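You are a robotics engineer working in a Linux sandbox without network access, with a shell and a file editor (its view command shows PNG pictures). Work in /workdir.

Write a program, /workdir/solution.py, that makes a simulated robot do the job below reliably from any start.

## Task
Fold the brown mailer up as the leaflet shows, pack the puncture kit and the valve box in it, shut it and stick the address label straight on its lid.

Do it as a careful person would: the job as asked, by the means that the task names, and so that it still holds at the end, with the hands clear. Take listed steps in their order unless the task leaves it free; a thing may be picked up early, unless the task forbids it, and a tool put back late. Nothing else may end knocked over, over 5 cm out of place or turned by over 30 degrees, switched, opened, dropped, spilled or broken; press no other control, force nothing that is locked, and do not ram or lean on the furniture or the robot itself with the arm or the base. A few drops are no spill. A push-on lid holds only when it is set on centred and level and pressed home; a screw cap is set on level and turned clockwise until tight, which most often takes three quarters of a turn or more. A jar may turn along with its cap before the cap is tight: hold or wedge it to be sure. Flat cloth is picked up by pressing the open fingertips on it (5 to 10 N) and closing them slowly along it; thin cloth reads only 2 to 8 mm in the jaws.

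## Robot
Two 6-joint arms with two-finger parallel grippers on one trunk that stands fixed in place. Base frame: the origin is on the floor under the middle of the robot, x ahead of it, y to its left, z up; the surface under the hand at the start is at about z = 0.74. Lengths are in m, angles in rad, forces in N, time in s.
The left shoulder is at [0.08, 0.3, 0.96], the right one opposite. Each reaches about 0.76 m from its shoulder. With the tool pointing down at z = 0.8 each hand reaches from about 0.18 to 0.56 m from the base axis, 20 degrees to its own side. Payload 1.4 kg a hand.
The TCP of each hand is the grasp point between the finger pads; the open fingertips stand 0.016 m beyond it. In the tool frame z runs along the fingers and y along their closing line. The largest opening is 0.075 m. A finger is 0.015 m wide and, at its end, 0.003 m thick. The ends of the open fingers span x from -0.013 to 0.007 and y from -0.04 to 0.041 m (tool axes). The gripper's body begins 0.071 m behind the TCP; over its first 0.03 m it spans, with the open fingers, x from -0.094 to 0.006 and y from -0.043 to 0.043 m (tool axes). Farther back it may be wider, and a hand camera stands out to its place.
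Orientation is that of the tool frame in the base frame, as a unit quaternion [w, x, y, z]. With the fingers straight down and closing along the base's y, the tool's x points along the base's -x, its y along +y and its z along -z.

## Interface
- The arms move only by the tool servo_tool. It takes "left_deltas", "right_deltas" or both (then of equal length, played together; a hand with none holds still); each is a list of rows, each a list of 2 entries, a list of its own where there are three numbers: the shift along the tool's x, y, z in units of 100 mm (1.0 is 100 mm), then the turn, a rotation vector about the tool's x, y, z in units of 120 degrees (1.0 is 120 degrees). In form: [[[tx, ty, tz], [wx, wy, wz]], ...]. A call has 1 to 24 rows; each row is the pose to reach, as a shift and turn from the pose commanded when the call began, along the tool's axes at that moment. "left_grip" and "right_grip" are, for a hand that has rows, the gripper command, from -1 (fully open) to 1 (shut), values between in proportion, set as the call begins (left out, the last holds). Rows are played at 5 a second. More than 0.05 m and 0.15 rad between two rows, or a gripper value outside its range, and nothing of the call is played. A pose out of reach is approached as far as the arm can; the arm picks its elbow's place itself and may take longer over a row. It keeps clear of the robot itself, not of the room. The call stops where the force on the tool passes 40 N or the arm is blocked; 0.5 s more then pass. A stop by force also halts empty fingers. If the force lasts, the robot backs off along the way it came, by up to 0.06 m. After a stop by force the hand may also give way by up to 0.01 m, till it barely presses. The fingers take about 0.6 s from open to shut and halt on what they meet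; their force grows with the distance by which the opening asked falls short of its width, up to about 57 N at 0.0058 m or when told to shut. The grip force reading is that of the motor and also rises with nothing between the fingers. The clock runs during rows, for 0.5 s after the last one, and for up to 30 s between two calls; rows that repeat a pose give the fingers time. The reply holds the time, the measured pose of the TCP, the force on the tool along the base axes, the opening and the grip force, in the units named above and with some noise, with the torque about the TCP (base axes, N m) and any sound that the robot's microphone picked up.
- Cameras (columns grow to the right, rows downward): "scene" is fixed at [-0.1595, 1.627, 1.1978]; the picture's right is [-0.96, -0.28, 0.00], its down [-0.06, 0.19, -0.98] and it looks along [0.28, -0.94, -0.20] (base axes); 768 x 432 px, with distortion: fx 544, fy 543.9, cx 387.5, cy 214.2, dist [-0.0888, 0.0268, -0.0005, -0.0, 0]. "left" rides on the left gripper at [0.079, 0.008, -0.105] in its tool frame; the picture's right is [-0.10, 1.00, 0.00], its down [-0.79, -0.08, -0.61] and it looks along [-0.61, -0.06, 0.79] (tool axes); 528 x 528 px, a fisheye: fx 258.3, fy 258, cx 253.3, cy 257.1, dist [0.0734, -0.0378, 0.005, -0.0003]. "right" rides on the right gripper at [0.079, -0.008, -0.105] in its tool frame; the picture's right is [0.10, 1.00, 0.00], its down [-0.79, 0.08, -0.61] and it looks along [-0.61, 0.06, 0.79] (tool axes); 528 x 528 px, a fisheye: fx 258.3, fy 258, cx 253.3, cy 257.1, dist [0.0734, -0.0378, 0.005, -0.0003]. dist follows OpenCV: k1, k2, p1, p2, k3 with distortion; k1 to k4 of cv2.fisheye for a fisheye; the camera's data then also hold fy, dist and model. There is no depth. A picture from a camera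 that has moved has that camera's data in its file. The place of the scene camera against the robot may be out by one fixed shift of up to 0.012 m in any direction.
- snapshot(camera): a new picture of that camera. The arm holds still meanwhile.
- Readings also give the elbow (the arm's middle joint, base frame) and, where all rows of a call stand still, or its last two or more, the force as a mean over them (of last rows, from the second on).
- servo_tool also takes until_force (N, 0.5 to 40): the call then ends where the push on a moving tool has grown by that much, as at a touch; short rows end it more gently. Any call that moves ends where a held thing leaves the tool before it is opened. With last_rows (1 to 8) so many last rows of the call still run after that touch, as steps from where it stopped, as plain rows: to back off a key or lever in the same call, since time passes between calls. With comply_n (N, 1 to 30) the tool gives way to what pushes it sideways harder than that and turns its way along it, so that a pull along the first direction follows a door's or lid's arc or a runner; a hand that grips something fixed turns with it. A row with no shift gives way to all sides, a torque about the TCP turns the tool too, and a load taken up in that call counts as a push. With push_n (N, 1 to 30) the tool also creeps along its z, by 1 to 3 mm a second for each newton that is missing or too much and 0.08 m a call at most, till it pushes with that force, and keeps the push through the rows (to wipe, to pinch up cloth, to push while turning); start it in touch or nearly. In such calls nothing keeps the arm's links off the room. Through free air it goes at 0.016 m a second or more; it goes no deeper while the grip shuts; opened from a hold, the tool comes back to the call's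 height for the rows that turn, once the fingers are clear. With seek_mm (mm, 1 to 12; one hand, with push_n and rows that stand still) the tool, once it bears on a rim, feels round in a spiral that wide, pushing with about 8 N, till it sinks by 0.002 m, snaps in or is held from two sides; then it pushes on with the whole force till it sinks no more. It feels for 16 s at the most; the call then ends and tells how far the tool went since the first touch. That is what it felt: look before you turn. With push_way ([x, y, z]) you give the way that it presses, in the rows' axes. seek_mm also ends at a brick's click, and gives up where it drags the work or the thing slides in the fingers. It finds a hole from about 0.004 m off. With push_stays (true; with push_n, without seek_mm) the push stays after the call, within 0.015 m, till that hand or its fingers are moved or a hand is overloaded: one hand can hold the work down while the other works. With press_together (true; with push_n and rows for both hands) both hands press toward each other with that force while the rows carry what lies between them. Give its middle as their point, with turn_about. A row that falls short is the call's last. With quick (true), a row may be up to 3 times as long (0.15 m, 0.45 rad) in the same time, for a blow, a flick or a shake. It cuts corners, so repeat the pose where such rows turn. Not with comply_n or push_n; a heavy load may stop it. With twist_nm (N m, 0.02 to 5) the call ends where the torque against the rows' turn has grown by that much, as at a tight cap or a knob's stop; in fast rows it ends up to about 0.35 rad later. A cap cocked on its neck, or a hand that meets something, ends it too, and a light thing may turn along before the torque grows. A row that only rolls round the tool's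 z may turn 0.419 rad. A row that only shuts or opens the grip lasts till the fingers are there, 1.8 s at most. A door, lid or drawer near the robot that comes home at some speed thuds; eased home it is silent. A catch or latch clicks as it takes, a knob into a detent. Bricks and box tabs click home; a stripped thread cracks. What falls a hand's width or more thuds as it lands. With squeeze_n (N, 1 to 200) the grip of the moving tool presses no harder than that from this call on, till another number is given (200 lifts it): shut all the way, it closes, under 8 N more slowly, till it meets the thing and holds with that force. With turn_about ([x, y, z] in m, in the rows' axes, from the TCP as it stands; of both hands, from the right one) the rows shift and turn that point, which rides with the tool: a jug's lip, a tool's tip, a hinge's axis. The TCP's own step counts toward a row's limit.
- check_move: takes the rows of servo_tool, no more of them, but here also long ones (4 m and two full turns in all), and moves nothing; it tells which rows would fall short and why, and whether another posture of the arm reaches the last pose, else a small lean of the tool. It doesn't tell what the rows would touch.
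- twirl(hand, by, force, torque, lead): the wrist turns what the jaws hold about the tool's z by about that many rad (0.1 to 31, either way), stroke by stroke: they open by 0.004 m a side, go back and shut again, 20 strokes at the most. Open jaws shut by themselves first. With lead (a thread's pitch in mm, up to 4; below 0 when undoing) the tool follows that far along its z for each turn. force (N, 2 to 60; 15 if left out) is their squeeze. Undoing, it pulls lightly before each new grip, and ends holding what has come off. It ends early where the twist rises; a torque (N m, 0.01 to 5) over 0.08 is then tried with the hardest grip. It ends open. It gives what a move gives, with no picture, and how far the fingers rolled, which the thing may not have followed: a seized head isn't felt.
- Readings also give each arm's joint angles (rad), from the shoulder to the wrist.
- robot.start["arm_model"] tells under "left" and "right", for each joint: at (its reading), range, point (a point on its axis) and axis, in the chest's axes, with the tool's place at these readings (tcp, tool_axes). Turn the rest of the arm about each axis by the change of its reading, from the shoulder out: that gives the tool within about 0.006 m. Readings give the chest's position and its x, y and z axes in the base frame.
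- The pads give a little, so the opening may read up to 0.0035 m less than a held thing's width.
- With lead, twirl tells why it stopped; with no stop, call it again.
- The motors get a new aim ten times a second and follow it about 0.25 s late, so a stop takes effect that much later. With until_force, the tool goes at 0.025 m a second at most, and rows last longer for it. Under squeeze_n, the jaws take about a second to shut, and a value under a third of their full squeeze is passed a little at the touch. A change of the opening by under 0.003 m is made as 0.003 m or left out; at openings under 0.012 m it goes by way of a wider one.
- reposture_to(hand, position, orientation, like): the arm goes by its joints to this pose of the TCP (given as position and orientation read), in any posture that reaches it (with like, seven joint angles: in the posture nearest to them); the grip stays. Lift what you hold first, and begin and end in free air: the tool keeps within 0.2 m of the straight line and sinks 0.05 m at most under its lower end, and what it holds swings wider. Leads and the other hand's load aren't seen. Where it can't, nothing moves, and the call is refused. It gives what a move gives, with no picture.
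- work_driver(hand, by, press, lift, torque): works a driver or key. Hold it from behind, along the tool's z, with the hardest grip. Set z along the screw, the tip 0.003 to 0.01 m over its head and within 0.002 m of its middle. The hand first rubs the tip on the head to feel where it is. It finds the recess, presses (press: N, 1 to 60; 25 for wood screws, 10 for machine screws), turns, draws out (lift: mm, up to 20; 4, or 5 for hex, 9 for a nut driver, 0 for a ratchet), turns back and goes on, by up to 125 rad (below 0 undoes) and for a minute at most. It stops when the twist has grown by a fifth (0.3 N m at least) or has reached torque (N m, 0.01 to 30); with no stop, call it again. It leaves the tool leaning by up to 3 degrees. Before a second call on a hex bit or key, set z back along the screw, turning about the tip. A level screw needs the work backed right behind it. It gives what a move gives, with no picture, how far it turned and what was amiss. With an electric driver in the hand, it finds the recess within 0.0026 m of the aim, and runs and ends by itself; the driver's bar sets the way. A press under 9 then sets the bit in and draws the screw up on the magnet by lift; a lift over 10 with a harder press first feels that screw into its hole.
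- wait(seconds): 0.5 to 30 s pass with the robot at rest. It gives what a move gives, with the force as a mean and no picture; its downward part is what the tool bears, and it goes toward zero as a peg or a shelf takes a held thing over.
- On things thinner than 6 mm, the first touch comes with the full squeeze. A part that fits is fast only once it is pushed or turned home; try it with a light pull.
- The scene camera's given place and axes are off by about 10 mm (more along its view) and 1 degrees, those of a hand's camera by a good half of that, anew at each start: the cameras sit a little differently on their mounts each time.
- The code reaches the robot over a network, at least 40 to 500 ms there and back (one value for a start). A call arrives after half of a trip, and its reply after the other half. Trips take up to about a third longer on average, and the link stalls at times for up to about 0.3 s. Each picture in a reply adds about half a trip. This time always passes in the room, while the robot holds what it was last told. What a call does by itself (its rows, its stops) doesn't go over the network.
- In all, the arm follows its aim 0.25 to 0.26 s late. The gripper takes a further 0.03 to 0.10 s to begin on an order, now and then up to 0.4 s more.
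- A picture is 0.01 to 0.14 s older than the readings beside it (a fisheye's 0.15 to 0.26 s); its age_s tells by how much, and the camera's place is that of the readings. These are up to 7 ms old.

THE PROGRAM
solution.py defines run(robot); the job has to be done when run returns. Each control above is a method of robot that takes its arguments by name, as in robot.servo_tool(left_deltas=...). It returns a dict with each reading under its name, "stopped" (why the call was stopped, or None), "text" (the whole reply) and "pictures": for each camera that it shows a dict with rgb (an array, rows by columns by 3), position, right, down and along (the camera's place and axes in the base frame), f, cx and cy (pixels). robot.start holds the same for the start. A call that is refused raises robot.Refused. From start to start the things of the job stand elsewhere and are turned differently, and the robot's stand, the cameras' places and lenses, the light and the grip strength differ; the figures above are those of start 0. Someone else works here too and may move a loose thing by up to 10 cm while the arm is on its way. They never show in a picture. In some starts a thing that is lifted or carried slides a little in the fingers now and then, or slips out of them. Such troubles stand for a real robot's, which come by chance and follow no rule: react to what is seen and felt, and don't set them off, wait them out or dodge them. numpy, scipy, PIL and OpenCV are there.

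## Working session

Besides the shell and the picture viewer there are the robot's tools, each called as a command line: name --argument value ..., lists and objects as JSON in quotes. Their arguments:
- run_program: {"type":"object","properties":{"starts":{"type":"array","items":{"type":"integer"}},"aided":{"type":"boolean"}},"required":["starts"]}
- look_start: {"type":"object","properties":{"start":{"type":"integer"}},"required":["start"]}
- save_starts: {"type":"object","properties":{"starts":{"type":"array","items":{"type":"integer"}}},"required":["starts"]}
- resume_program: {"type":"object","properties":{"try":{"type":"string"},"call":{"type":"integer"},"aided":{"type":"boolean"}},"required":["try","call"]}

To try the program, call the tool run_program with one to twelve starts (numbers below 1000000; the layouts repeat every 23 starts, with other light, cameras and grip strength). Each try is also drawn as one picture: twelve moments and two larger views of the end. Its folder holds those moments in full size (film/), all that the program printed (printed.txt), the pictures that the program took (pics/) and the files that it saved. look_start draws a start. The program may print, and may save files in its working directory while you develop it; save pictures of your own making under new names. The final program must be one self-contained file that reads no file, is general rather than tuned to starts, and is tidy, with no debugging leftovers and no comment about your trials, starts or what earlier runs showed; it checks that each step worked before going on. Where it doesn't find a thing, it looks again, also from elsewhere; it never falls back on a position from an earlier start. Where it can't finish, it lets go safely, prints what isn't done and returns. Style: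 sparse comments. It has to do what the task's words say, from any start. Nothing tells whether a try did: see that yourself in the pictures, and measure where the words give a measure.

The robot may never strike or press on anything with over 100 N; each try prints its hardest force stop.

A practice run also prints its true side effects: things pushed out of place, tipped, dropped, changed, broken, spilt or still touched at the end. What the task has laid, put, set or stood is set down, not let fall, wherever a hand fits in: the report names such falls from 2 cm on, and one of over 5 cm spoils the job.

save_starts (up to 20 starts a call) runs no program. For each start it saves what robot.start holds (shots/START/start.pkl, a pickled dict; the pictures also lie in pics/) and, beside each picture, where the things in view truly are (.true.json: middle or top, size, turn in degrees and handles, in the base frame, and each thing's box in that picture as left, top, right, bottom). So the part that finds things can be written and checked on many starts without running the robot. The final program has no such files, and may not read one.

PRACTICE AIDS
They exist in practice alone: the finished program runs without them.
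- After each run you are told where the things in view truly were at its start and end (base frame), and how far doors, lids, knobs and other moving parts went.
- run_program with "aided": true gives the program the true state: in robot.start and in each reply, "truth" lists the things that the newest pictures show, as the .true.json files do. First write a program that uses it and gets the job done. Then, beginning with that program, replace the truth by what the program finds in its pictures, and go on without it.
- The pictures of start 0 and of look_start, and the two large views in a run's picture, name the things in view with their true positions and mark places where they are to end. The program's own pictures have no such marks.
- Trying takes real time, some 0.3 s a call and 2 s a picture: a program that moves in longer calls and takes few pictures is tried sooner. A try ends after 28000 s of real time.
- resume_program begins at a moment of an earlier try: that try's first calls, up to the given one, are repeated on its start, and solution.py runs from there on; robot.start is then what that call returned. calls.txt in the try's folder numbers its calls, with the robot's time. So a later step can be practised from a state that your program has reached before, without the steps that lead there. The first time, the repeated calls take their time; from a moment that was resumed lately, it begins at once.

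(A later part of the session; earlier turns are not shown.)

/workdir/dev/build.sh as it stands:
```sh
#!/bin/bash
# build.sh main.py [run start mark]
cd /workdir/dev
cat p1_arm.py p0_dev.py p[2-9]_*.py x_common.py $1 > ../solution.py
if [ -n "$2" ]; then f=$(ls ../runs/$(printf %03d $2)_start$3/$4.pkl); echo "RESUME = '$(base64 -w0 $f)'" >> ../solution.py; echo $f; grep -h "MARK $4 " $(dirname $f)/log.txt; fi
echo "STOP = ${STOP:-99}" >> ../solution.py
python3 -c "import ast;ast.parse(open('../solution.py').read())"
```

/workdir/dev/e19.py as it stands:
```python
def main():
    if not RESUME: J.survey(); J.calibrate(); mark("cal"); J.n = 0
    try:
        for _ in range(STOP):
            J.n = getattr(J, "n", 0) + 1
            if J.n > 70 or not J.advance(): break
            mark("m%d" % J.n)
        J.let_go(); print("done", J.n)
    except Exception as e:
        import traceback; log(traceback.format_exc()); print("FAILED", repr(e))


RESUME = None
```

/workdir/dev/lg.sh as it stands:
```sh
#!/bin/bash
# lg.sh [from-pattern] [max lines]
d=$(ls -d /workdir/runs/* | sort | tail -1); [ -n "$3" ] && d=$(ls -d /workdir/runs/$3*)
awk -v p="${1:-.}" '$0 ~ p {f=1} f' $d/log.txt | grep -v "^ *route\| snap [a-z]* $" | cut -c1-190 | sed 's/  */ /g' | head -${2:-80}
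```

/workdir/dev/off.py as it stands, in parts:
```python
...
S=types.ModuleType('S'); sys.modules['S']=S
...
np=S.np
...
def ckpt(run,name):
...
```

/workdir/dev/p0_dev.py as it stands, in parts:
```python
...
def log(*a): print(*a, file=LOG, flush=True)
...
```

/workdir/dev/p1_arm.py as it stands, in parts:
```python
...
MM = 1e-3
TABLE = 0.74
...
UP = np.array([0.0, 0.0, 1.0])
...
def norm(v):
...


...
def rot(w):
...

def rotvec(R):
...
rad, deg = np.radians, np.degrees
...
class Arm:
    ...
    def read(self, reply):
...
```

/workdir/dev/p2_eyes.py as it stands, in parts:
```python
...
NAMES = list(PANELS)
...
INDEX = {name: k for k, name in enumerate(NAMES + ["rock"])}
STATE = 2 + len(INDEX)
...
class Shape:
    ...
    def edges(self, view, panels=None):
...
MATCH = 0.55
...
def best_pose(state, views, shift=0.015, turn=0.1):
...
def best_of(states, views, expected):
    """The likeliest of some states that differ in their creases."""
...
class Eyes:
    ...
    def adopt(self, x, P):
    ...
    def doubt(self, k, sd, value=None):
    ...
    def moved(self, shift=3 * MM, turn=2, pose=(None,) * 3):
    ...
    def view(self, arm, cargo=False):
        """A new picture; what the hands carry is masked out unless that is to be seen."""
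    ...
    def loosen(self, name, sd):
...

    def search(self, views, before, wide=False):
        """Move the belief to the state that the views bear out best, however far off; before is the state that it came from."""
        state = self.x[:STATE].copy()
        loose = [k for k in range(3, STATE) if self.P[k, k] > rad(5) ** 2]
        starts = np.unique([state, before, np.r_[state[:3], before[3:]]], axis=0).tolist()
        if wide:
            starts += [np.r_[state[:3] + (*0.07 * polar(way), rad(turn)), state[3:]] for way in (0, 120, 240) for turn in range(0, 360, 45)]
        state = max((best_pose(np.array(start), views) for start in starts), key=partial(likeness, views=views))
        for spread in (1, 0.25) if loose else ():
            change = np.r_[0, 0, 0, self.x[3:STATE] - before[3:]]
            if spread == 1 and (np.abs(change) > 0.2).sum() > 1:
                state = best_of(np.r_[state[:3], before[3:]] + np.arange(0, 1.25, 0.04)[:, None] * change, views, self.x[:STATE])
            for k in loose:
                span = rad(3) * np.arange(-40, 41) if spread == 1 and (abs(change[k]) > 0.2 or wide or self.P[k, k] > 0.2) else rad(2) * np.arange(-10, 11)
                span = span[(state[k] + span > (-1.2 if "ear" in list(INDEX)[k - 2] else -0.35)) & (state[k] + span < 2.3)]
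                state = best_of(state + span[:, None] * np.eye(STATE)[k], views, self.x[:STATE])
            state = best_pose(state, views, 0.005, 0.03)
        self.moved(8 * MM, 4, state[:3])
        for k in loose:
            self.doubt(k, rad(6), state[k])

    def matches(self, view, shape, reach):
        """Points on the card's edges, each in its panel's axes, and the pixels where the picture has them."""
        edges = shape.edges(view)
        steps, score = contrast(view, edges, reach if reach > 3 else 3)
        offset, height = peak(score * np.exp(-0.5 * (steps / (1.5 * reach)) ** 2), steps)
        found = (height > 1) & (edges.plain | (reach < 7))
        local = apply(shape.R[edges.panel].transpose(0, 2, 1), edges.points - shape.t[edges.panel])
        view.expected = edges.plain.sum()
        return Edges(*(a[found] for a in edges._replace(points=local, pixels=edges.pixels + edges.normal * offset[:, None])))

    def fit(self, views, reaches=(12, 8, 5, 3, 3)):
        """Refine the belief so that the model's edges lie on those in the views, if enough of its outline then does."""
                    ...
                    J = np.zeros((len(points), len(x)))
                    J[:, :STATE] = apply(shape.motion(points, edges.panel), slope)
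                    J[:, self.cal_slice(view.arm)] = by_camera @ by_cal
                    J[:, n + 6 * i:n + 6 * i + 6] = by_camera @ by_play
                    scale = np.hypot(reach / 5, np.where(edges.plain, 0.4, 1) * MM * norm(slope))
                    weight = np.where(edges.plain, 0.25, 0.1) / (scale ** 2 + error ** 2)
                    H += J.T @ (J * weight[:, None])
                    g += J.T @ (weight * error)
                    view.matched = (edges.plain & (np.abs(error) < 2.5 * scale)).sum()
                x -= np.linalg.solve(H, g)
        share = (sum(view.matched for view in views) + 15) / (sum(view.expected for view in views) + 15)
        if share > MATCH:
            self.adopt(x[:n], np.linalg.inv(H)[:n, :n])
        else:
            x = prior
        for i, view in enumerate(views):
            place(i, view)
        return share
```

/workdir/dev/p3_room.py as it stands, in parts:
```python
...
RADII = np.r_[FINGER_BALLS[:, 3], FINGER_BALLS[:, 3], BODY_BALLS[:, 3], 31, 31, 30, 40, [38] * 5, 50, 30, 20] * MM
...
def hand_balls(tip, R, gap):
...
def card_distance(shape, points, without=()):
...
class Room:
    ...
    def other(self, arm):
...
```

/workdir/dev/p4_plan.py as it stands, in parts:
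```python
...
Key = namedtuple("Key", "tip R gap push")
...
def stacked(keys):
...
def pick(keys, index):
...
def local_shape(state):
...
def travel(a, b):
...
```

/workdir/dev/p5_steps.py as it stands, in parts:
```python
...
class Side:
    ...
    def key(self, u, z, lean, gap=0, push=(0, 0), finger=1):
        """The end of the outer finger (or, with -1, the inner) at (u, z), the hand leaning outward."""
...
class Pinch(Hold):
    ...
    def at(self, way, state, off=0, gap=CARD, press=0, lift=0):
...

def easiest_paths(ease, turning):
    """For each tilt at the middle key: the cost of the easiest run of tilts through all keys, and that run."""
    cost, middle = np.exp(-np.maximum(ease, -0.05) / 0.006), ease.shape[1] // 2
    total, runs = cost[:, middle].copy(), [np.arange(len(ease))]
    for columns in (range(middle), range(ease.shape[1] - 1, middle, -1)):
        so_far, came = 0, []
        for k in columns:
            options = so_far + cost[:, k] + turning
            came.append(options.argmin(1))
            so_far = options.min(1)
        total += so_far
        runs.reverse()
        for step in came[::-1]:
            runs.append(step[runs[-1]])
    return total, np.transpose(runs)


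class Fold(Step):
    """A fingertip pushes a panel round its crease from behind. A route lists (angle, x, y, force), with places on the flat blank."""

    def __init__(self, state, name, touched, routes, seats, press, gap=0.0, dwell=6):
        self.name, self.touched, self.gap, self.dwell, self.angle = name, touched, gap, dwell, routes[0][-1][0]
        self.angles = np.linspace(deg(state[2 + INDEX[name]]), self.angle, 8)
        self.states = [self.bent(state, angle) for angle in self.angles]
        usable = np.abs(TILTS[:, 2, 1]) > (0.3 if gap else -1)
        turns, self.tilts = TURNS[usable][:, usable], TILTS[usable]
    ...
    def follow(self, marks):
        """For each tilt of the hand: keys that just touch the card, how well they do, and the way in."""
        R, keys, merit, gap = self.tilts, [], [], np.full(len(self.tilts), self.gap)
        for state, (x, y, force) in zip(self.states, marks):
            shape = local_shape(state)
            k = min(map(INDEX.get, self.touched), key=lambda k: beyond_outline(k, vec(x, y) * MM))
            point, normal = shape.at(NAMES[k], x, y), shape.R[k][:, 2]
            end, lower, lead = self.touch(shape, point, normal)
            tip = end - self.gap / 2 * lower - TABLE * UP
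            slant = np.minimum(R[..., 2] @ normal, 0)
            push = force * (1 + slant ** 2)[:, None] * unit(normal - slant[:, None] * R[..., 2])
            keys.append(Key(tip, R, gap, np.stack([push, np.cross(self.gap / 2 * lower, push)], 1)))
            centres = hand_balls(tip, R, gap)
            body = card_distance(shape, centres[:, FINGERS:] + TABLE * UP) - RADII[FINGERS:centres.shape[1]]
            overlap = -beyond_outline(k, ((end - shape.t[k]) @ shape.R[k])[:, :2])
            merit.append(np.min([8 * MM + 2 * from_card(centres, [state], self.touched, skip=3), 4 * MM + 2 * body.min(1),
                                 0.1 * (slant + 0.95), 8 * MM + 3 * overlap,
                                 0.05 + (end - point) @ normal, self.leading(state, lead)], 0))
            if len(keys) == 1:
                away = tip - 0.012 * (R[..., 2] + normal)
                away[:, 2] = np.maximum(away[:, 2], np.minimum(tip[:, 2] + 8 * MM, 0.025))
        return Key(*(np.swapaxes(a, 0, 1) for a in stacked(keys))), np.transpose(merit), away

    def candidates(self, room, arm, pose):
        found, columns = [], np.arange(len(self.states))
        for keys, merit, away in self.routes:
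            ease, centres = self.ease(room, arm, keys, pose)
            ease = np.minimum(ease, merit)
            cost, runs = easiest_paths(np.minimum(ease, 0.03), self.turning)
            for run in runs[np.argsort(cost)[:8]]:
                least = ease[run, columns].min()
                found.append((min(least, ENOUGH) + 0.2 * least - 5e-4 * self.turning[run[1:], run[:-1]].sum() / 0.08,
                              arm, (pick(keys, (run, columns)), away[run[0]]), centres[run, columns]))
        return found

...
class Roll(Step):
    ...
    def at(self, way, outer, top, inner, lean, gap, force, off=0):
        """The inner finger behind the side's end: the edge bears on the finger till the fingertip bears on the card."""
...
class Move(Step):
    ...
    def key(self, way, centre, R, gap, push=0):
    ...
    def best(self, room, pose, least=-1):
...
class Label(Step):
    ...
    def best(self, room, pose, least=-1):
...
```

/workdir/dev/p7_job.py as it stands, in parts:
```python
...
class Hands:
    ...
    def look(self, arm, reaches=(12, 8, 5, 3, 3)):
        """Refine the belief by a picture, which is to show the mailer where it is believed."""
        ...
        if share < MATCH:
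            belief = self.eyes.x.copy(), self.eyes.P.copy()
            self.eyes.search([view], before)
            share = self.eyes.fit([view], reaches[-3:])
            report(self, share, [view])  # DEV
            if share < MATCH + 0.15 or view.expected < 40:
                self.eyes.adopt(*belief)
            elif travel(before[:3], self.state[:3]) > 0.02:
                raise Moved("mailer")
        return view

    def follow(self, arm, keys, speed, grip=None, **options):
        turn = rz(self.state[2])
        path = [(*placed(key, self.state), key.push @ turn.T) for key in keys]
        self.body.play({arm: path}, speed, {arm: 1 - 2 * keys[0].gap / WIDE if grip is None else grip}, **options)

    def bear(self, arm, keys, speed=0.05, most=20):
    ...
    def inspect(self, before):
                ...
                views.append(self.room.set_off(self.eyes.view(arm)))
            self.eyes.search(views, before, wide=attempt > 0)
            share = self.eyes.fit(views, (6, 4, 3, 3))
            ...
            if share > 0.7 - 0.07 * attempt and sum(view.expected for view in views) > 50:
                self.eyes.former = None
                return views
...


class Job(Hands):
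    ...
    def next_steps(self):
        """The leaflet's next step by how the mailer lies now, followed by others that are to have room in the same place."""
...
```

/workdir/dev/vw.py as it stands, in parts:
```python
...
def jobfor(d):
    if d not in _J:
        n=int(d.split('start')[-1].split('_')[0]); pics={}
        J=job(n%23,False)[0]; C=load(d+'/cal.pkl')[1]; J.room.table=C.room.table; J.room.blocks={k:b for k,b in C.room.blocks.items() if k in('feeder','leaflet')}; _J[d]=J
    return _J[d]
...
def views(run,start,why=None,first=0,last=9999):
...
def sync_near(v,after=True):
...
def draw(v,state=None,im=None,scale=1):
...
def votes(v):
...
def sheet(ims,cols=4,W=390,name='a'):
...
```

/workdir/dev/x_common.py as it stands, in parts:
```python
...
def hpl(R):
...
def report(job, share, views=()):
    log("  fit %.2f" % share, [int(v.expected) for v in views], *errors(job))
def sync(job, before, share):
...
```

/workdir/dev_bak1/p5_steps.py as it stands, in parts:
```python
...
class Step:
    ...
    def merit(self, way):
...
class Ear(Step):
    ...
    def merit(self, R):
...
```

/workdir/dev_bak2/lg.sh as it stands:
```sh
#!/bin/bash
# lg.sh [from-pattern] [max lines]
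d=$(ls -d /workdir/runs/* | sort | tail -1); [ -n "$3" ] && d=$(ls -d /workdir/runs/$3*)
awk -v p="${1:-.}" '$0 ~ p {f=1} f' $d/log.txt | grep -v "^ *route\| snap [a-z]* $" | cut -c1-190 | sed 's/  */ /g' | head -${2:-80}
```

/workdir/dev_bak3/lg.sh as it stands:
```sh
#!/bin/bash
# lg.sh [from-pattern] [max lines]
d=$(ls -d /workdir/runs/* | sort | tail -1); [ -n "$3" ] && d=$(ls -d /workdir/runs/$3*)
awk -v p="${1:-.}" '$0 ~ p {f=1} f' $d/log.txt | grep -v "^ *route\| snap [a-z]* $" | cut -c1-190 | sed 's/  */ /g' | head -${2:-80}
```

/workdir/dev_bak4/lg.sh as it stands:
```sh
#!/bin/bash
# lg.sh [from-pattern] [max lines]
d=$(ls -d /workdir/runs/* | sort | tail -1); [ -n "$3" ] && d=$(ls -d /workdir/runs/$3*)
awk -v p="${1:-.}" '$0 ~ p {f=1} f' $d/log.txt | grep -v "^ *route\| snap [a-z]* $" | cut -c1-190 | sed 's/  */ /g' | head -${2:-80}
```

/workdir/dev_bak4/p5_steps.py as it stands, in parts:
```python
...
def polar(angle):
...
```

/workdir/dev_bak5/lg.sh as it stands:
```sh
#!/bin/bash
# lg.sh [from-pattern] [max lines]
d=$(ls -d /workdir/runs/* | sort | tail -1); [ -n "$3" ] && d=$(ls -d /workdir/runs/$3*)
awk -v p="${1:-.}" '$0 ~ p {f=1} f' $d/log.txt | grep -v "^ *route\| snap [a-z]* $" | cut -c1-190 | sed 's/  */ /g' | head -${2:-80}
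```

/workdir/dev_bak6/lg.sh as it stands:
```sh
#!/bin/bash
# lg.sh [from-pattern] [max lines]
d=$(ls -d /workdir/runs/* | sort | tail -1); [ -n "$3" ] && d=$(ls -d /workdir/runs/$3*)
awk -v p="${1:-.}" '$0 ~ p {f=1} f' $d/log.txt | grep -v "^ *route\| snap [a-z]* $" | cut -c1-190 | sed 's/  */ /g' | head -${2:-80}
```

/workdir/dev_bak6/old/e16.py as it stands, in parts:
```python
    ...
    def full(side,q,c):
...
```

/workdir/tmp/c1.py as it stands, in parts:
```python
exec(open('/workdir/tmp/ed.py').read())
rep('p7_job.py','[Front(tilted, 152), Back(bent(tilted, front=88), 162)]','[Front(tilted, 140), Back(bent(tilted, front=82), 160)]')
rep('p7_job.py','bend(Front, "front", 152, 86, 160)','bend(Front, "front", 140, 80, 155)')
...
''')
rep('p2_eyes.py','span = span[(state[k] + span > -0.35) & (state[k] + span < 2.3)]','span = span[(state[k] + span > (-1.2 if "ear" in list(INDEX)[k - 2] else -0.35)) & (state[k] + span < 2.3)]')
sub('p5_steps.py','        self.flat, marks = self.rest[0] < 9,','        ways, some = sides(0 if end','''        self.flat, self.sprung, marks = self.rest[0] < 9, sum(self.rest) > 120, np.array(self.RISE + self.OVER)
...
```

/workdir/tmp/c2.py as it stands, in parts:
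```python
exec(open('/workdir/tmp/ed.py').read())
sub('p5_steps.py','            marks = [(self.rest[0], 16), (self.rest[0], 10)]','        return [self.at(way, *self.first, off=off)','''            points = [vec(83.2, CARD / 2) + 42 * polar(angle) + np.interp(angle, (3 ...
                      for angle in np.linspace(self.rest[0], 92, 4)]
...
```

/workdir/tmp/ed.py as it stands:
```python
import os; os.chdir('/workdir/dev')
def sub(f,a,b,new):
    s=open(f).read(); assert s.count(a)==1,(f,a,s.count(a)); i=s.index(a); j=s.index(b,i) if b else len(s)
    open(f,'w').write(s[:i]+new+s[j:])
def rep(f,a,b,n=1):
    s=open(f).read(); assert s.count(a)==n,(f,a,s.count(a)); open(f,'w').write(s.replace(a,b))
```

```bash
cd /workdir/dev && cat > /workdir/tmp/t1.py <<'EOF'
exec(open('/workdir/dev/off.py').read())
J=ckpt(65,'m14'); st=J.state
print(np.degrees(st[3:]).round())
step=J.next_steps()[0]; plan=step.best(J.room,st)
keys=plan.way[0]
for k in range(8):
    for t in ((0,0.5) if k<7 else (0,)):
        a,b=S.pick(keys,k),S.pick(keys,min(k+1,7))
        R=a.R@S.rot(t*S.rotvec(a.R.T@b.R)); tip=a.tip+t*(b.tip-a.tip)
        c=S.hand_balls(tip,R,0.0); sh=S.local_shape(step.states[k])
        d=S.card_distance(sh,c+S.TABLE*S.UP,[n for n in S.NAMES if n!='wing_r'])-S.RADII[:len(c)]
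        i=d.argmin(); print(k+t,(tip*1e3).round(),S.hpl(R),'wing dist %.0f'%(d.min()*1e3),i,(c[i]*1e3).round())
print(sh.at('wing_r',118,213)*1e3,sh.at('wing_r',118,170)*1e3)
EOF
python3 /workdir/tmp/t1.py
```

```text
[ 73.  85.  -1.   1.  92. -32.   0.  -2.   1.   0.  91.  87.   0.  -3.   3.  -1.  -0.]
0 [109.  96.  14.] (180, 40, 15) wing dist 18 31 [132.  99. 132.]
0.5 [115.  88.  14.] (165, 41, 22) wing dist 24 31 [144.  98. 130.]
1 [122.  79.  14.] (150, 40, 30) wing dist 29 31 [158.  96. 127.]
1.5 [122.  67.  15.] (150, 40, 30) wing dist 21 28 [147.  99. 141.]
2 [123.  55.  17.] (150, 40, 30) wing dist 12 28 [147.  87. 142.]
2.5 [119.  47.  19.] (150, 40, 15) wing dist -6 12 [116.  76. 131.]
3 [116.  39.  21.] (150, 40, 0) wing dist 13 26 [134.  61. 150.]
3.5 [107.  32.  23.] (150, 40, 0) wing dist 16 26 [125.  54. 152.]
4 [99. 26. 25.] (150, 40, 0) wing dist 26 26 [117.  48. 154.]
4.5 [89. 24. 25.] (150, 40, 0) wing dist 28 26 [107.  46. 154.]
5 [80. 22. 26.] (150, 40, 0) wing dist 31 26 [ 98.  44. 154.]
5.5 [70. 24. 24.] (150, 40, 0) wing dist 28 26 [ 88.  46. 153.]
6 [60. 26. 23.] (150, 40, 0) wing dist 26 26 [ 79.  48. 152.]
6.5 [53. 32. 21.] (150, 40, 0) wing dist 19 26 [ 71.  54. 150.]
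7 [45. 38. 20.] (150, 40, 0) wing dist 14 26 [ 64.  60. 149.]
[118.   91.8 889.9] [118.   82.8 847.9]
```

```bash
cd /workdir/dev && ./lg.sh "PLAN Pinch back_ear_l" 75 065_start5 | grep -v "bear\| box \| try " | cut -c1-165
```

```text
PLAN Pinch back_ear_l 13.1 left [(-110, 82), -1, 45] seat 
402 r [316.7 -5.6 232.3] e [-139.5 101.3 2.3] F [-1. 3. 2.] g 39.4/0 w[ 9.3 8.7 70.1] 
403 r [ 454.3 -107.4 230.1] e [-1.9 -0.5 0.1] F [-0. 1. 0.] g 39.4/0 
404 l [-81.9 42.1 65.1] e [-0.5 -0.8 -1.3] F [-1. 0. 1.] g 36.0/0 
 fit 0.93 [110] off [-3. 3.2] 0.7 {'top_l': (-3, 0), 'inner_l': (3, 0)}
406 l [-81.8 42.6 65.6] e [-0.4 -0.2 -0.8] F [ 0. 1. -0.] g 36.0/0 
407 l [-81.4 35.3 27.1] e [ 0. -0.4 0.1] F [-1. 1. 1.] g 36.0/0 
408 l [-81.6 34.5 25.5] e [-0.1 -1.1 -1.5] F [-0. -1. 0.] g 2.5/22 mailer=(350, 119, 742, -87, 0) back=80 front_ear_r=91
409 l [-80.7 29.9 21.2] e [ 0.8 -0.6 0.8] F [-1. -1. 8.] g 2.5/22 mailer=(350, 119, 742, -86, 1) back_ear_l=86 back=91
411 l [-81.1 29.1 20.9] e [ 0.3 -1.5 0.5] F [ 0. -1. 6.] g 2.5/22 mailer=(350, 118, 743, -87, 1)
412 l [-81.2 29.4 21.1] e [ 0.3 -1.1 0.7] F [-0. -0. 0.] g 40.5/0 mailer=(349, 118, 741, -87, 0) outer_l=0 back=90
413 l [-79.4 30.5 67. ] e [2.1 2.4 1.6] F [-0. 0. -2.] g 40.5/0 
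414 l [ 17.1 4.3 180.5] e [ 2.5 0.2 -0.7] F [-3. -0. -1.] g 40.5/0 outer_r=0
416 r [138.3 56. 246.7] e [-0.6 1. 0.2] F [ 2. -2. -2.] g 39.4/0 
 SEEN 0.85 [346.9 121.2 -86.2] {'back': 91, 'front_ear_r': 88} off [-2.1 3.2] 0.8 {'front_ear_r': (88, 91), 'wing_r': (1, 64)} clicks 0
MARK m17 418
PLAN Roll inner_r 16.4 right [1, 5, 30] seat [(-45, -88), 1, -30]
419 r [ 451.4 -107.3 229.8] e [-3.6 0.4 -0.2] F [-1. 0. -0.] g 39.4/0 
420 l [-42.3 -62.7 152.8] e [ 2.7 17.3 87.4] F [2. 1. 1.] g 36.5/0 w[-11.7 3.4 48.1] 
421 l [-45.7 -79.8 65. ] e [-0.7 0.1 -0.5] F [ 1. -1. 2.] g 36.5/0 
 fit 0.91 [134] off [-2.9 3.2] 0.8 {'front_ear_r': (88, 91), 'top_l': (-4, 0), 'inner_l': (3, 0)}
423 l [-44.5 -79.9 65.4] e [ 0.5 0.1 -0. ] F [ 1. 2. -0.] g 36.5/0 
424 l [-46.2 -69.4 25.7] e [-1.2 -0.6 -1.3] F [0. 1. 2.] g 36.5/0 
425 l [-45.9 -68.8 25.2] e [-0.9 -0. -1.9] F [-0. -1. 0.] g 2.5/22 mailer=(348, 118, 742, -87, 0)
426 l [-44.7 -62.1 26.8] e [ 0.3 -0.2 -1.3] F [ 1. -2. 1.] g 2.5/21 mailer=(347, 117, 742, -87, 0) front=89
427 r [215.9 8.1 15.6] e [-2. -2.1 -0.7] F [1. 0. 1.] g 0.0/39 
428 r [217.1 7.5 14.9] e [-0.8 -2.7 -1.5] F [-0. 0. 1.] g 0.0/40 
429 r [218.8 12.4 17.9] e [1. 2.2 1.5] F [-1. -0. -1.] g 0.0/39 
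 fit 0.98 [113] off [-1.7 4.2] 0.8 {'front_ear_r': (89, 91), 'top_r': (-3, 0), 'inner_r': (2, 0), 'top_l': (-4, 0), 'inner_l': (3, 0)}
431 r [218.9 11. 17.6] e [1. 0.8 1.3] F [-1. 0. -2.] g 0.0/39 mailer=(347, 117, 741, -87, 0)
432 r [211.9 11.6 7. ] e [0.1 1.5 1.6] F [ 1. -1. 1.] g 0.0/40 
433 l [-44.9 -59.5 62.4] e [0.1 2.3 0.3] F [-0. -1. -1.] g 2.5/21 mailer=(347, 116, 760, -87, 17) front=72
434 r [194. 13.6 5. ] e [ 5.1 3.4 -0.3] F [ 2. -1. 0.] g 0.0/39 mailer=(348, 118, 760, -86, 17)
435 l [-44.2 -60.9 27.6] e [ 0.8 0.9 -0.5] F [-2. -2. 15.] g 2.5/21 mailer=(346, 119, 742, -86, 0) inner_r=2 front=89 top_r=2 outer_r=5 back=89
436 r [194.5 12.4 12.5] e [0.9 2.2 1.7] F [-0. 1. 1.] g 0.0/39 inner_r=3 top_r=3 outer_r=6
437 r [184.5 14.7 41.8] e [3. 4.5 0.4] F [ 4. -1. -2.] g 0.0/39 mailer=(347, 120, 742, -86, 0) inner_r=10 top_r=11 outer_r=15
438 r [160.7 17.4 74.6] e [-1.4 7.2 6.6] F [ 2. 0. -2.] g 9.9/0 w[ 1.4 0.7 -0.1] mailer=(347, 120, 742, -85, 0) inner_r=9 top_r=10 outer_r=39
439 r [143.4 15.7 85.9] e [-1.5 5.5 4.4] F [ 2. 0. -3.] g 29.9/0 w[ 1.2 0.8 -0.1] mailer=(347, 120, 742, -86, 0) inner_r=8 front=90 top_r=9 outer_r=57
440 r [122.2 15. 91.2] e [-1.1 4.8 4.9] F [ 2. -2. 1.] g 49.7/0 w[ 1.1 0.9 -0.2] inner_r=7 top_r=8 front=89 outer_r=74 back_ear_r=88
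441 r [100.7 15.4 80.9] e [ 6.8 5.2 -0.6] F [ 7. -1. 3.] g 65.5/0 mailer=(348, 121, 742, -85, 0) inner_r=4 top_r=7 outer_r=90 wing_r=105 back_ear_r=90
442 r [79. 16.7 72.4] e [2.7 6.5 1. ] F [ 4. -0. 2.] g 68.6/0 mailer=(349, 123, 742, -84, 0) top_r=30 inner_r=13 back_ear_r=93 wing_r=65 back=74
443 r [69.3 16.5 63.3] e [0.9 6.3 0.9] F [ 2. -0. 2.] g 65.5/0 top_r=58 back_ear_r=99 back=75
444 r [67.6 16.5 49.2] e [3.9 6.3 2.9] F [ 2. -1. 5.] g 57.4/1 mailer=(349, 123, 741, -84, 0) top_r=48 inner_r=61 front_ear_r=92 back_ear_r=96 back=76
445 r [62. 16.4 35. ] e [-5.3 6.2 6.7] F [ 1. -1. 4.] g 47.7/1 w[0.8 1.8 0.3] inner_r=89 top_r=42 outer_r=88 front_ear_r=91 back_ear_r=89
446 r [62.2 16.4 33.2] e [-8.7 6.2 11.3] F [-0. -2. 6.] g 35.5/4 w[0.6 2.8 0.4] mailer=(349, 122, 741, -84, 0) inner_r=101 top_r=38 outer_r=89 back=77
447 r [66. 16. 31.] e [-8.6 5.8 12.6] F [ 1. -2. 5.] g 28.4/20 w[0.3 2.6 0.5] inner_r=110 top_r=37 back=78
448 r [68.6 16.3 28.8] e [-6.4 6.1 14.8] F [ 3. -3. 6.] g 28.1/2 w[1. 1.6 0.5] inner_r=109 top_r=41 back=79 wing_r=64
449 r [73.2 16.8 28. ] e [-1.8 6.6 14. ] F [ 0. -1. 7.] g 17.8/12 w[1.3 0.6 0.3] inner_r=116 outer_r=90 top_r=48 back_ear_r=90 back=81 wing_r=67
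450 r [76.1 16.1 27.1] e [-0.9 6. 10.1] F [ 2. -2. 3.] g 9.5/18 inner_r=123 top_r=54 front_ear_r=90 back=82 wing_r=69
451 r [76.5 16.1 27.1] e [-0.5 5.9 10.1] F [ 0. -2. 2.] g 8.5/28 inner_r=122 top_r=58 wing_r=70
452 r [76.5 16.2 27.3] e [-2.5 6.1 10.3] F [-2. 0. 3.] g 8.5/28 w[1.2 0. 0.9] inner_r=121
453 r [72.8 15.4 26.9] e [-6.2 5.2 9.9] F [-2. -0. 1.] g 28.4/0 w[0.8 1.5 0.7] inner_r=110 outer_r=89 top_r=48 back_ear_r=89 back=81 wing_r=69
454 r [78. 11.8 74.9] e [-1. 1.6 -2.1] F [ 0. -1. -1.] g 28.4/0 mailer=(349, 122, 742, -85, 0) inner_r=74 top_r=32 outer_r=56 back_ear_r=87 wing_r=63
455 r [ 453.7 -104.1 230.2] e [-1.5 1.5 0.2] F [-0. 2. 1.] g 28.4/0 outer_r=54
456 l [-46.7 -62.1 25.9] e [-1.7 -0.3 -2.2] F [-0. 1. 0.] g 2.5/21 mailer=(349, 121, 741, -85, 0)
457 l [-46.6 -62. 26. ] e [-1.6 -0.1 -2.1] F [-0. -0. 0.] g 39.4/0 front=80
458 l [-43.9 -60.4 74. ] e [1.1 2.1 0.9] F [-0. -1. -1.] g 39.4/0 
459 l [ 20.8 -9.6 239.1] e [ 2. 0.9 -0.4] F [-1. -2. -2.] g 39.4/0 top_r=31
461 r [147.3 10. 188.8] e [0.8 1.1 0.3] F [-0. 1. 1.] g 28.4/0 
 SEEN 0.14 [ 378.4 158.5 -102.1] {'front': 32, 'outer_r': -5, 'top_r': 54, 'inner_r': 19, 'front_ear_l': 85} off [29.4 37.5] -17.1 {'front': (32, 80), 'back': (91, 8
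464 r [178.1 20. 140.3] e [0.5 0.4 0.2] F [0. 0. 1.] g 28.4/0 
466 l [ 60.5 -65.5 213.9] e [1. 1.1 0.6] F [1. 1. 1.] g 39.4/0 
 SEEN 0.12 [380.2 158. 258.5] {'front': 32, 'outer_r': -5, 'top_r': 46, 'inner_r': 28, 'front_ear_l': 1, 'back_ear_l': 24} off [31.2 37. ] -16.5 {'front': (32, 80), 
469 r [175. 18.7 137.4] e [ 1.7 0.6 -0.5] F [ 2. -1. 0.] g 28.4/0 
471 l [-57.1 -47.9 183.7] e [115.4 -9. -20.3] F [ 0. -1. -1.] g 39.4/0 w[ 13.5 30.3 -57.1] 
472 l [-173.4 -38.6 202.1] e [-0.8 0.3 -1.9] F [ 1. -1. 0.] g 39.4/0 
 SEEN 0.20 [379.2 130.8 285.5] {'front': 26, 'outer_r': 54, 'top_r': 0, 'inner_r': 27, 'front_ear_l': 81, 'back_ear_l': 95} off [30.2 9.8] 10.5 {'front': (26, 80), '
Traceback (most recent call last):
 File "solution.py", line 2699, in main
 if J.n > 70 or not J.advance(): break
 ~~~~~~~~~^^
 File "solution.py", line 2634, in advance
 self.take_stock(before)
```

```bash
cd /workdir/dev && cat > /workdir/tmp/t2.py <<'EOF'
exec(open('/workdir/dev/vw.py').read())
vs=views(65,5,first=460,last=475)
s=sync_near(vs[0]); print(np.degrees(s['sync'][3:]).round(), s['sync'][:3], [v.n for v in vs])
st=s['sync'].copy(); st[:3]=s['before'][:3]
ims=[]
for v in vs[:4]: ims+=[draw(v,st)]
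for v in vs[:4]: ims+=[votes(v)[::-1,::-1]]
sheet(ims,4,390)
EOF
python3 /workdir/tmp/t2.py
```

```text
Traceback (most recent call last):
  File "/workdir/tmp/t2.py", line 2, in <module>
    vs=views(65,5,first=460,last=475)
  File "<string>", line 20, in views
  File "<string>", line 11, in rec
  File "<string>", line 8, in jobfor
  File "<string>", line 40, in load
FileNotFoundError: [Errno 2] No such file or directory: '/workdir/runs/065_start5/cal.pkl'
```

```bash
cd /workdir/dev && sed -i "s#C=load(d+'/cal.pkl')\[1\]#C=load(sorted(glob.glob(d+'/cal.pkl')+glob.glob(d+'/m*.pkl'),key=os.path.getmtime)[0])[1]#" vw.py && python3 /workdir/tmp/t2.py
```

```text
[80. 81. -1.  0. 90. 87. 54. 31. 74. 63. 91. 86.  0.  0. -0.  0.  0.] [ 0.4  0.2 -1.8] [460, 462, 465, 467, 470, 473]
```

View /workdir/tmp/a.png

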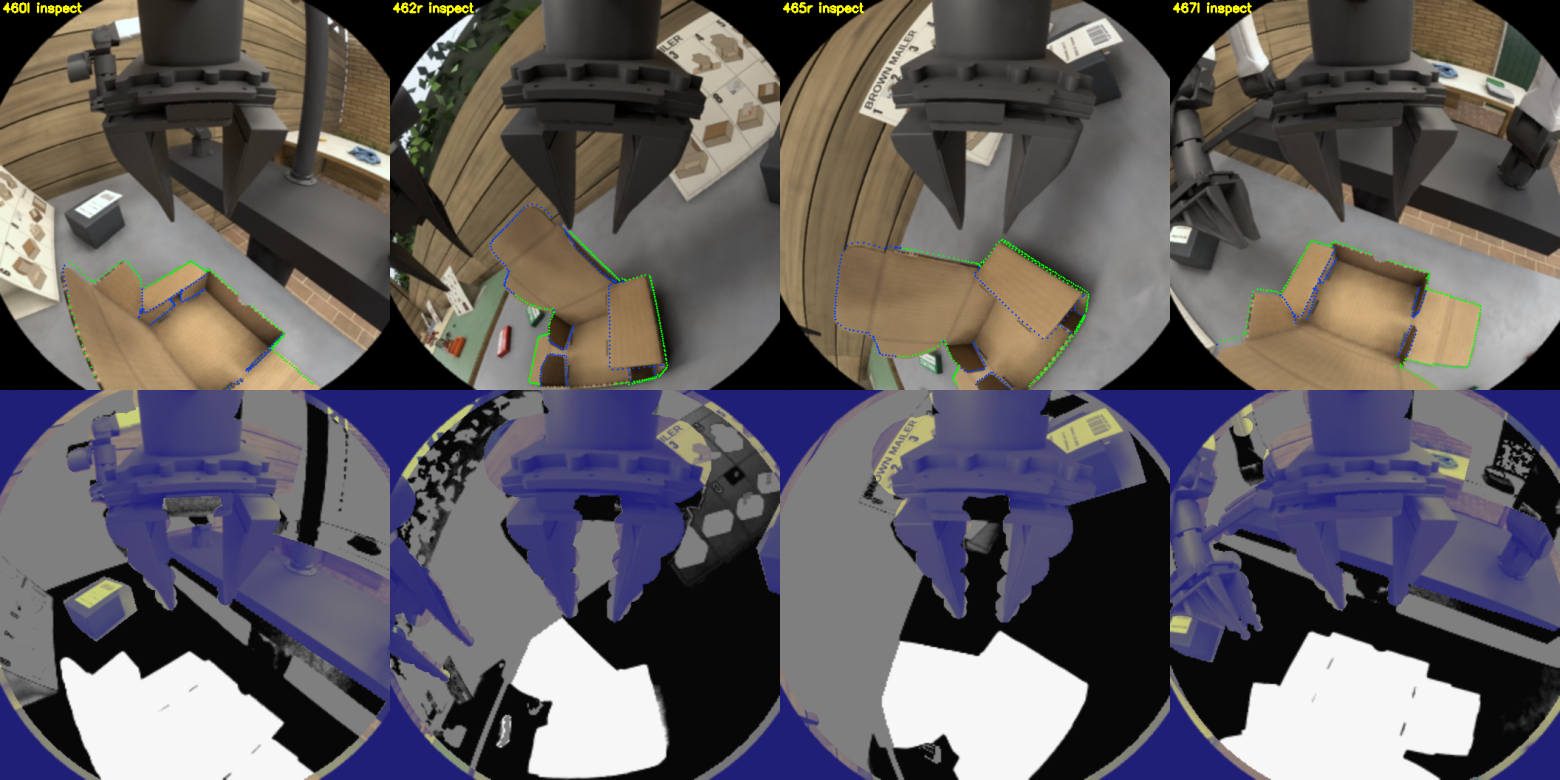

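```bash
cd /workdir/dev && cat > /workdir/tmp/c3.py <<'EOF'
exec(open('/workdir/tmp/ed.py').read())
# sweeps
sub('p5_steps.py','def easiest_paths(ease, turning):','class Fold(Step):','''def strain(ease):
    return np.exp(-np.maximum(ease, -0.05) / 0.006)


def easiest_paths(ease, turning):
    """For each tilt at the middle key: the cost of the easiest run of tilts through all keys, and that run."""
    cost, middle = strain(ease), ease.shape[1] // 2
    total, runs = cost[:, middle].copy(), [np.arange(len(ease))]
    for columns in (range(middle), range(ease.shape[1] - 1, middle, -1)):
        so_far, came = 0, []
        for k in columns:
            options = so_far + cost[:, k] + (turning[k].T if k < middle else turning[k - 1])
            came.append(options.argmin(1))
            so_far = options.min(1)
        total += so_far
        runs.reverse()
        for step in came[::-1]:
            runs.append(step[runs[-1]])
    return total, np.transpose(runs)


''')
rep('p5_steps.py','''        return Key(*(np.swapaxes(a, 0, 1) for a in stacked(keys))), np.transpose(merit), away
''','''        sweeps = np.array([self.sweep(keys[k:k + 2], merit[k:k + 2], self.states[k:k + 2]) for k in range(len(keys) - 1)])
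        return Key(*(np.swapaxes(a, 0, 1) for a in stacked(keys))), np.transpose(merit), away, sweeps

    def sweep(self, keys, merit, states):
        """For each pair of tilts at two keys: the room that the hand has on its way from one to the other."""
        room, shape = np.full(self.turning.shape, 0.05), local_shape(np.mean(states, 0))
        i, j = np.nonzero((self.turning < 1) & (merit[0][:, None] > 0) & (merit[1] > 0))
        a, b = (hand_balls(*key[:3]) + TABLE * UP for key in keys)
        radii = RADII[:a.shape[1]]
        near = [card_distance(shape, centres, self.touched) - radii for centres in (a, b)]
        pair, ball = np.nonzero((near[0][i] + near[1][j] < norm(a[i] - b[j]) + 0.01) & (norm(a[i] - b[j]) > 0.025))
        for t in (0.25, 0.5, 0.75):
            distance = card_distance(shape, (1 - t) * a[i[pair], ball] + t * b[j[pair], ball], self.touched) - radii[ball]
            np.minimum.at(room, (i[pair], j[pair]), 8 * MM + 2 * distance)
        return room
''')
sub('p5_steps.py','        for keys, merit, away in self.routes:','                found.append((min(least','''        for keys, merit, away, sweeps in self.routes:
            ease, centres = self.ease(room, arm, keys, pose)
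            ease = np.minimum(ease, merit)
            cost, runs = easiest_paths(np.minimum(ease, 0.03), self.turning + strain(sweeps))
            for run in runs[np.argsort(cost)[:8]]:
                least = min(ease[run, columns].min(), sweeps[columns[:-1], run[:-1], run[1:]].min())
''')
# search
sub('p2_eyes.py','    def search(self, views, before, wide=False):','    def matches(','''    def creases(self, state, views, before, loose, wide):
        """The state with its loose creases, one after another, set as the views bear out best."""
        expected, change = self.x[:STATE], np.r_[0, 0, 0, self.x[3:STATE] - before[3:]]
        if (np.abs(change) > 0.2).sum() > 1:
            state = best_of(np.r_[state[:3], before[3:]] + np.arange(0, 1.25, 0.04)[:, None] * change, views, expected)
        for first in (True, False):
            for k in loose:
                far = first and (abs(change[k]) > 0.2 or wide or self.P[k, k] > 0.2)
                angles = state[k] + (rad(3) * np.arange(-60, 61) if far else rad(2) * np.arange(-10, 11))
                angles = angles[(angles >= min(-1.2 if "ear" in list(INDEX)[k - 2] else -0.35, state[k])) & (angles <= max(2.3, state[k]))]
                state = best_of(state + np.outer(angles - state[k], np.eye(STATE)[k]), views, expected)
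            state = best_pose(state, views, 0.005, 0.03) if loose else state
        return state

    def search(self, views, before, wide=False):
        """Move the belief to the state that the views bear out best, however far off; before is the state that it came from."""
        state = self.x[:STATE].copy()
        loose = [k for k in range(3, STATE) if self.P[k, k] > rad(5) ** 2]
        starts = np.unique([state, before, np.r_[state[:3], before[3:]]], axis=0).tolist()
        if wide:
            starts += [np.r_[state[:3] + (*0.07 * polar(way), rad(turn)), state[3:]] for way in (0, 120, 240) for turn in range(0, 360, 45)]
        roamed = max((best_pose(np.array(start), views) for start in starts), key=partial(likeness, views=views))
        found = [self.creases(start, views, before, loose, wide) for start in [roamed] + [state] * int(travel(state[:3], roamed[:3]) > 0.012)]
        state = max(found, key=partial(likeness, views=views, panels=np.ones(len(NAMES), bool)))
        self.moved(8 * MM, 4, state[:3])
        for k in loose:
            self.doubt(k, rad(6), state[k])

    @staticmethod
    def amiss(views):
        """The panels whose outline the fitted views don't show where it is believed."""
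        expected, matched = sum(view.expected for view in views), sum(view.matched for view in views)
        return [NAMES[k] for k in np.flatnonzero(matched < 0.5 * expected - 3) if k]

''')
rep('p2_eyes.py','view.expected = edges.plain.sum()','view.expected = np.bincount(edges.panel, edges.plain, len(NAMES))')
rep('p2_eyes.py','view.matched = (edges.plain & (np.abs(error) < 2.5 * scale)).sum()','view.matched = np.bincount(edges.panel, edges.plain & (np.abs(error) < 2.5 * scale), len(NAMES))')
rep('p2_eyes.py','(sum(view.matched for view in views) + 15) / (sum(view.expected for view in views) + 15)','(sum(view.matched.sum() for view in views) + 15) / (sum(view.expected.sum() for view in views) + 15)')
rep('p7_job.py','or view.expected < 40','or view.expected.sum() < 40')
sub('p7_job.py','            self.eyes.search(views, before, wide=attempt > 0)','                self.eyes.former = None','''            belief = self.eyes.x.copy(), self.eyes.P.copy()
            for again in (False, True):
                self.eyes.search(views, before, wide=attempt > 0)
                share = self.eyes.fit(views, (6, 4, 3, 3))
                amiss = self.eyes.amiss(views)
                log("  amiss", amiss, share)  # DEV
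                if again or not amiss:
                    break
                for name in amiss:
                    self.eyes.loosen(name, 30)
            sync(self, before, share)  # DEV
            if share < MATCH:
                self.eyes.adopt(*belief)
            if share > 0.7 - 0.07 * attempt and sum(view.expected.sum() for view in views) > 50:
''')
rep('x_common.py','int(v.expected)','int(v.expected.sum())')
EOF
python3 /workdir/tmp/c3.py && ./build.sh e19.py && python3 /workdir/tmp/t1.py && cat vt.py
```

```text
[ 73.  85.  -1.   1.  92. -32.   0.  -2.   1.   0.  91.  87.   0.  -3.   3.  -1.  -0.]
0 [109.  96.  14.] (180, 40, 15) wing dist 18 31 [132.  99. 132.]
0.5 [115.  88.  14.] (165, 41, 22) wing dist 24 31 [144.  98. 130.]
1 [122.  79.  14.] (150, 40, 30) wing dist 29 31 [158.  96. 127.]
1.5 [123.  70.  15.] (135, 40, 30) wing dist 25 28 [155.  95. 141.]
2 [125.  61.  16.] (120, 40, 30) wing dist 27 28 [162.  77. 142.]
2.5 [121.  50.  18.] (120, 40, 22) wing dist 15 11 [143.  74. 115.]
3 [116.  39.  21.] (120, 40, 15) wing dist 11 12 [128.  67. 133.]
3.5 [107.  33.  23.] (135, 41, 7) wing dist 17 25 [111.  59. 136.]
4 [99. 26. 25.] (150, 40, 0) wing dist 26 26 [117.  48. 154.]
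4.5 [89. 24. 25.] (150, 40, 0) wing dist 28 26 [107.  46. 154.]
5 [80. 22. 26.] (150, 40, 0) wing dist 31 26 [ 98.  44. 154.]
5.5 [70. 24. 24.] (150, 40, 0) wing dist 28 26 [ 88.  46. 153.]
6 [60. 26. 23.] (150, 40, 0) wing dist 26 26 [ 79.  48. 152.]
6.5 [53. 32. 21.] (150, 40, 0) wing dist 19 26 [ 71.  54. 150.]
7 [45. 38. 20.] (150, 40, 0) wing dist 14 26 [ 64.  60. 149.]
[118.   91.8 889.9] [118.   82.8 847.9]
# vt.py run start... : offline test of inspect
import os; os.environ['OMP_NUM_THREADS']='1'; os.environ['OPENBLAS_NUM_THREADS']='1'
exec(open('/workdir/dev/vw.py').read())
from multiprocessing import Pool
cv2.setNumThreads(1)
def pairs(run,start):
    d=f'/workdir/runs/{run:03d}_start{start}'; fs=sorted(glob.glob(d+'/v_*.pkl')); out=[]
    fs=[f for f in fs if pickle.load(open(f,'rb'))['why']=='inspect']; last=0
    for s in sorted(glob.glob(d+'/s_*.pkl')):
        n=int(s[-8:-4]); out.append([f for f in fs if last<int(f[-8:-4])<=n]); last=n
    return [p for p in out if p]
def setup(fs):
    V=[rec(f) for f in fs]; J=V[0].J; E=J.eyes; E.x,E.P=V[-1].d['x'].copy(),V[-1].d['P'].copy()
    b=sync_near(V[0],False); before=b['sync'] if b else np.r_[E.x[:3],np.zeros(S.STATE-3)]
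    return V,J,E,before,sync_near(V[-1])
def diff(a,b,lim=2.5):
    return '%s %.1f '%(np.round((a[:2]-b[:2])*1e3),np.degrees(S.wrap(a[2]-b[2])))+' '.join('%s %.0f/%.0f'%(k,np.degrees(a[2+i]),np.degrees(b[2+i])) for k,i in S.INDEX.items() if i and abs(a[2+i]-b[2+i])>np.radians(lim))
def one(fs,shift=None):
    V,J,E,before,s=setup(fs); t=time.time(); true=s['sync']
    if os.environ.get('JUMP'):
        g=np.random.default_rng(V[0].n); E.x[:3]+=np.r_[0.08*S.polar(g.uniform(0,360)),g.uniform(-.6,.6)]
    p=J.state; E.search(V,before); c=J.state; share=E.fit(V,(6,4,3,3))
    return f'{fs[0].split("/")[-2][4:]} {V[0].n} {time.time()-t:.0f}s share {share:.2f} {[int(v.expected) for v in V]} prior {diff(p,true,12)} => {diff(J.state,true)}'
if __name__=='__main__':
    L=[p for n in sys.argv[2:] for p in pairs(int(sys.argv[1]),int(n))]
    with Pool(2) as P:
        for r in P.imap(one,L): print(r,flush=True)
```

```bash
cd /workdir/dev && cat > /workdir/tmp/c4.py <<'EOF'
exec(open('/workdir/tmp/ed.py').read())
sub('p7_job.py','            belief = self.eyes.x.copy(), self.eyes.P.copy()\n            for again','            if share > 0.7 - 0.07','''            share = self.eyes.recognise(views, before, wide=attempt > 0)
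            sync(self, before, share)  # DEV
''')
sub('p2_eyes.py','    @staticmethod\n    def amiss(views):','    def matches(','''    def recognise(self, views, before, wide):
        """Search and fit, and once more if some panel isn't where it is believed. Gives the share of the outline that matches."""
        belief = self.x.copy(), self.P.copy()
        for again in (False, True):
            self.search(views, before, wide)
            share = self.fit(views, (6, 4, 3, 3))
            amiss = np.flatnonzero(sum(view.matched - 0.5 * view.expected for view in views)[1:] < -3) + 1
            log("  amiss", [NAMES[k] for k in amiss], share)  # DEV
            if again or not len(amiss):
                break
            for k in amiss:
                self.loosen(NAMES[k], 30)
        if share < MATCH:
            self.adopt(*belief)
        return share

''')
rep('vt.py',"E.search(V,before); c=J.state; share=E.fit(V,(6,4,3,3))","am=[]; S.log=lambda *a: am.append(a[1]); share=E.recognise(V,before,len(V)>2)")
rep('vt.py',"{[int(v.expected) for v in V]}","{[int(v.expected.sum()) for v in V]} {am}")
rep('vt.py',"before=b['sync'] if b else np.r_[E.x[:3],np.zeros(S.STATE-3)]","before=sync_near(V[-1])['before']")
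EOF
python3 /workdir/tmp/c4.py && ./build.sh e19.py && timeout 550 python3 vt.py 65 5
```

```text
start5 198 2s share 0.96 [178, 299] [[]] prior [-1.  1.] -0.1  => [0. 0.] -0.0 
start5 230 1s share 0.94 [126, 167] [[]] prior [-4. -1.] 0.4  => [0. 0.] 0.0 
start5 249 1s share 0.95 [224, 209] [[]] prior [ 2. -4.] -0.4  => [0. 0.] 0.0 
start5 266 1s share 0.94 [214, 201] [[]] prior [ 2. -2.] 0.5  => [0. 0.] 0.0 
start5 294 2s share 0.96 [240, 215] [[]] prior [-1.  0.] -0.7  => [0. 0.] 0.0 inner_l 3/-0
start5 327 2s share 0.96 [188, 176] [[]] prior [-0. -0.] 0.2  => [-0. -0.] 0.0 inner_l 3/-0
start5 346 2s share 0.97 [161, 257] [[]] prior [ 2. -2.] 0.4  => [ 0. -0.] -0.0 top_l -3/0 inner_l 3/-0
start5 377 3s share 0.98 [165, 201] [['wing_r'], []] prior [-3. -0.] -1.5 wing_r 1/64 => [0. 0.] 0.0 top_l -3/0 inner_l 3/-0
start5 398 4s share 0.97 [181, 160] [['wing_r'], []] prior [-1. -6.] -2.9 wing_r 1/64 => [-0. -0.] -0.0 top_r -3/-0 top_l -3/0 inner_l 3/-0
start5 415 2s share 0.96 [192, 189] [['wing_r'], []] prior [0. 1.] -0.1 wing_r 1/64 => [0. 0.] 0.0 front_ear_r 88/91 top_r -4/-0 inner_r 2/-0 top_l -3/0 inner_l 3/-0
start5 460 11s share 0.25 [120, 174] [['front', 'back', 'tuck', 'front_ear_r', 'back_ear_r', 'outer_r', 'top_r', 'inner_r', 'wing_r', 'front_ear_l', 'inner_l', 'wing_l'], ['front', 'tuck', 'front_ear_r', 'top_r', 'inner_r', 'wing_r', 'front_ear_l', 'back_ear_l', 'inner_l']] prior [-33. -37.] 15.9 outer_r 88/54 top_r 88/31 inner_r 88/74 wing_r 1/63 => [-33. -37.] 15.9 front 89/80 back 91/81 outer_r 88/54 top_r 88/31 inner_r 88/74 wing_r 1/63 top_l -4/0 inner_l 3/-0
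start5 465 8s share 0.33 [186, 128] [['front', 'back', 'tuck', 'front_ear_r', 'back_ear_r', 'outer_r', 'top_r', 'inner_r', 'wing_r', 'front_ear_l', 'inner_l', 'wing_l'], ['top_r', 'inner_r', 'wing_r', 'front_ear_l', 'inner_l', 'wing_l']] prior [-2.  0.] -0.6 front 32/80 outer_r -5/54 top_r 54/31 inner_r 19/74 wing_r 1/63 => [-2.  0.] -0.6 front 32/80 back 91/81 outer_r -5/54 top_r 54/31 inner_r 19/74 wing_r 1/63 front_ear_l 85/91 top_l -4/0 inner_l 3/-0
start5 470 11s share 0.34 [200, 119] [['front', 'back', 'front_ear_r', 'outer_r', 'top_r', 'inner_r', 'wing_r', 'back_ear_l', 'outer_l', 'wing_l'], ['front', 'back', 'front_ear_r', 'outer_r', 'top_r', 'inner_r', 'back_ear_l', 'wing_l']] prior [ 1. 27.] -27.0 front 32/80 outer_r -5/54 top_r 46/31 inner_r 28/74 wing_r 1/63 front_ear_l 1/91 back_ear_l 24/86 => [ 1. 27.] -27.0 front 32/80 back 91/81 outer_r -5/54 top_r 46/31 inner_r 28/74 wing_r 1/63 front_ear_l 1/91 back_ear_l 24/86 top_l -4/0 inner_l 3/-0
```

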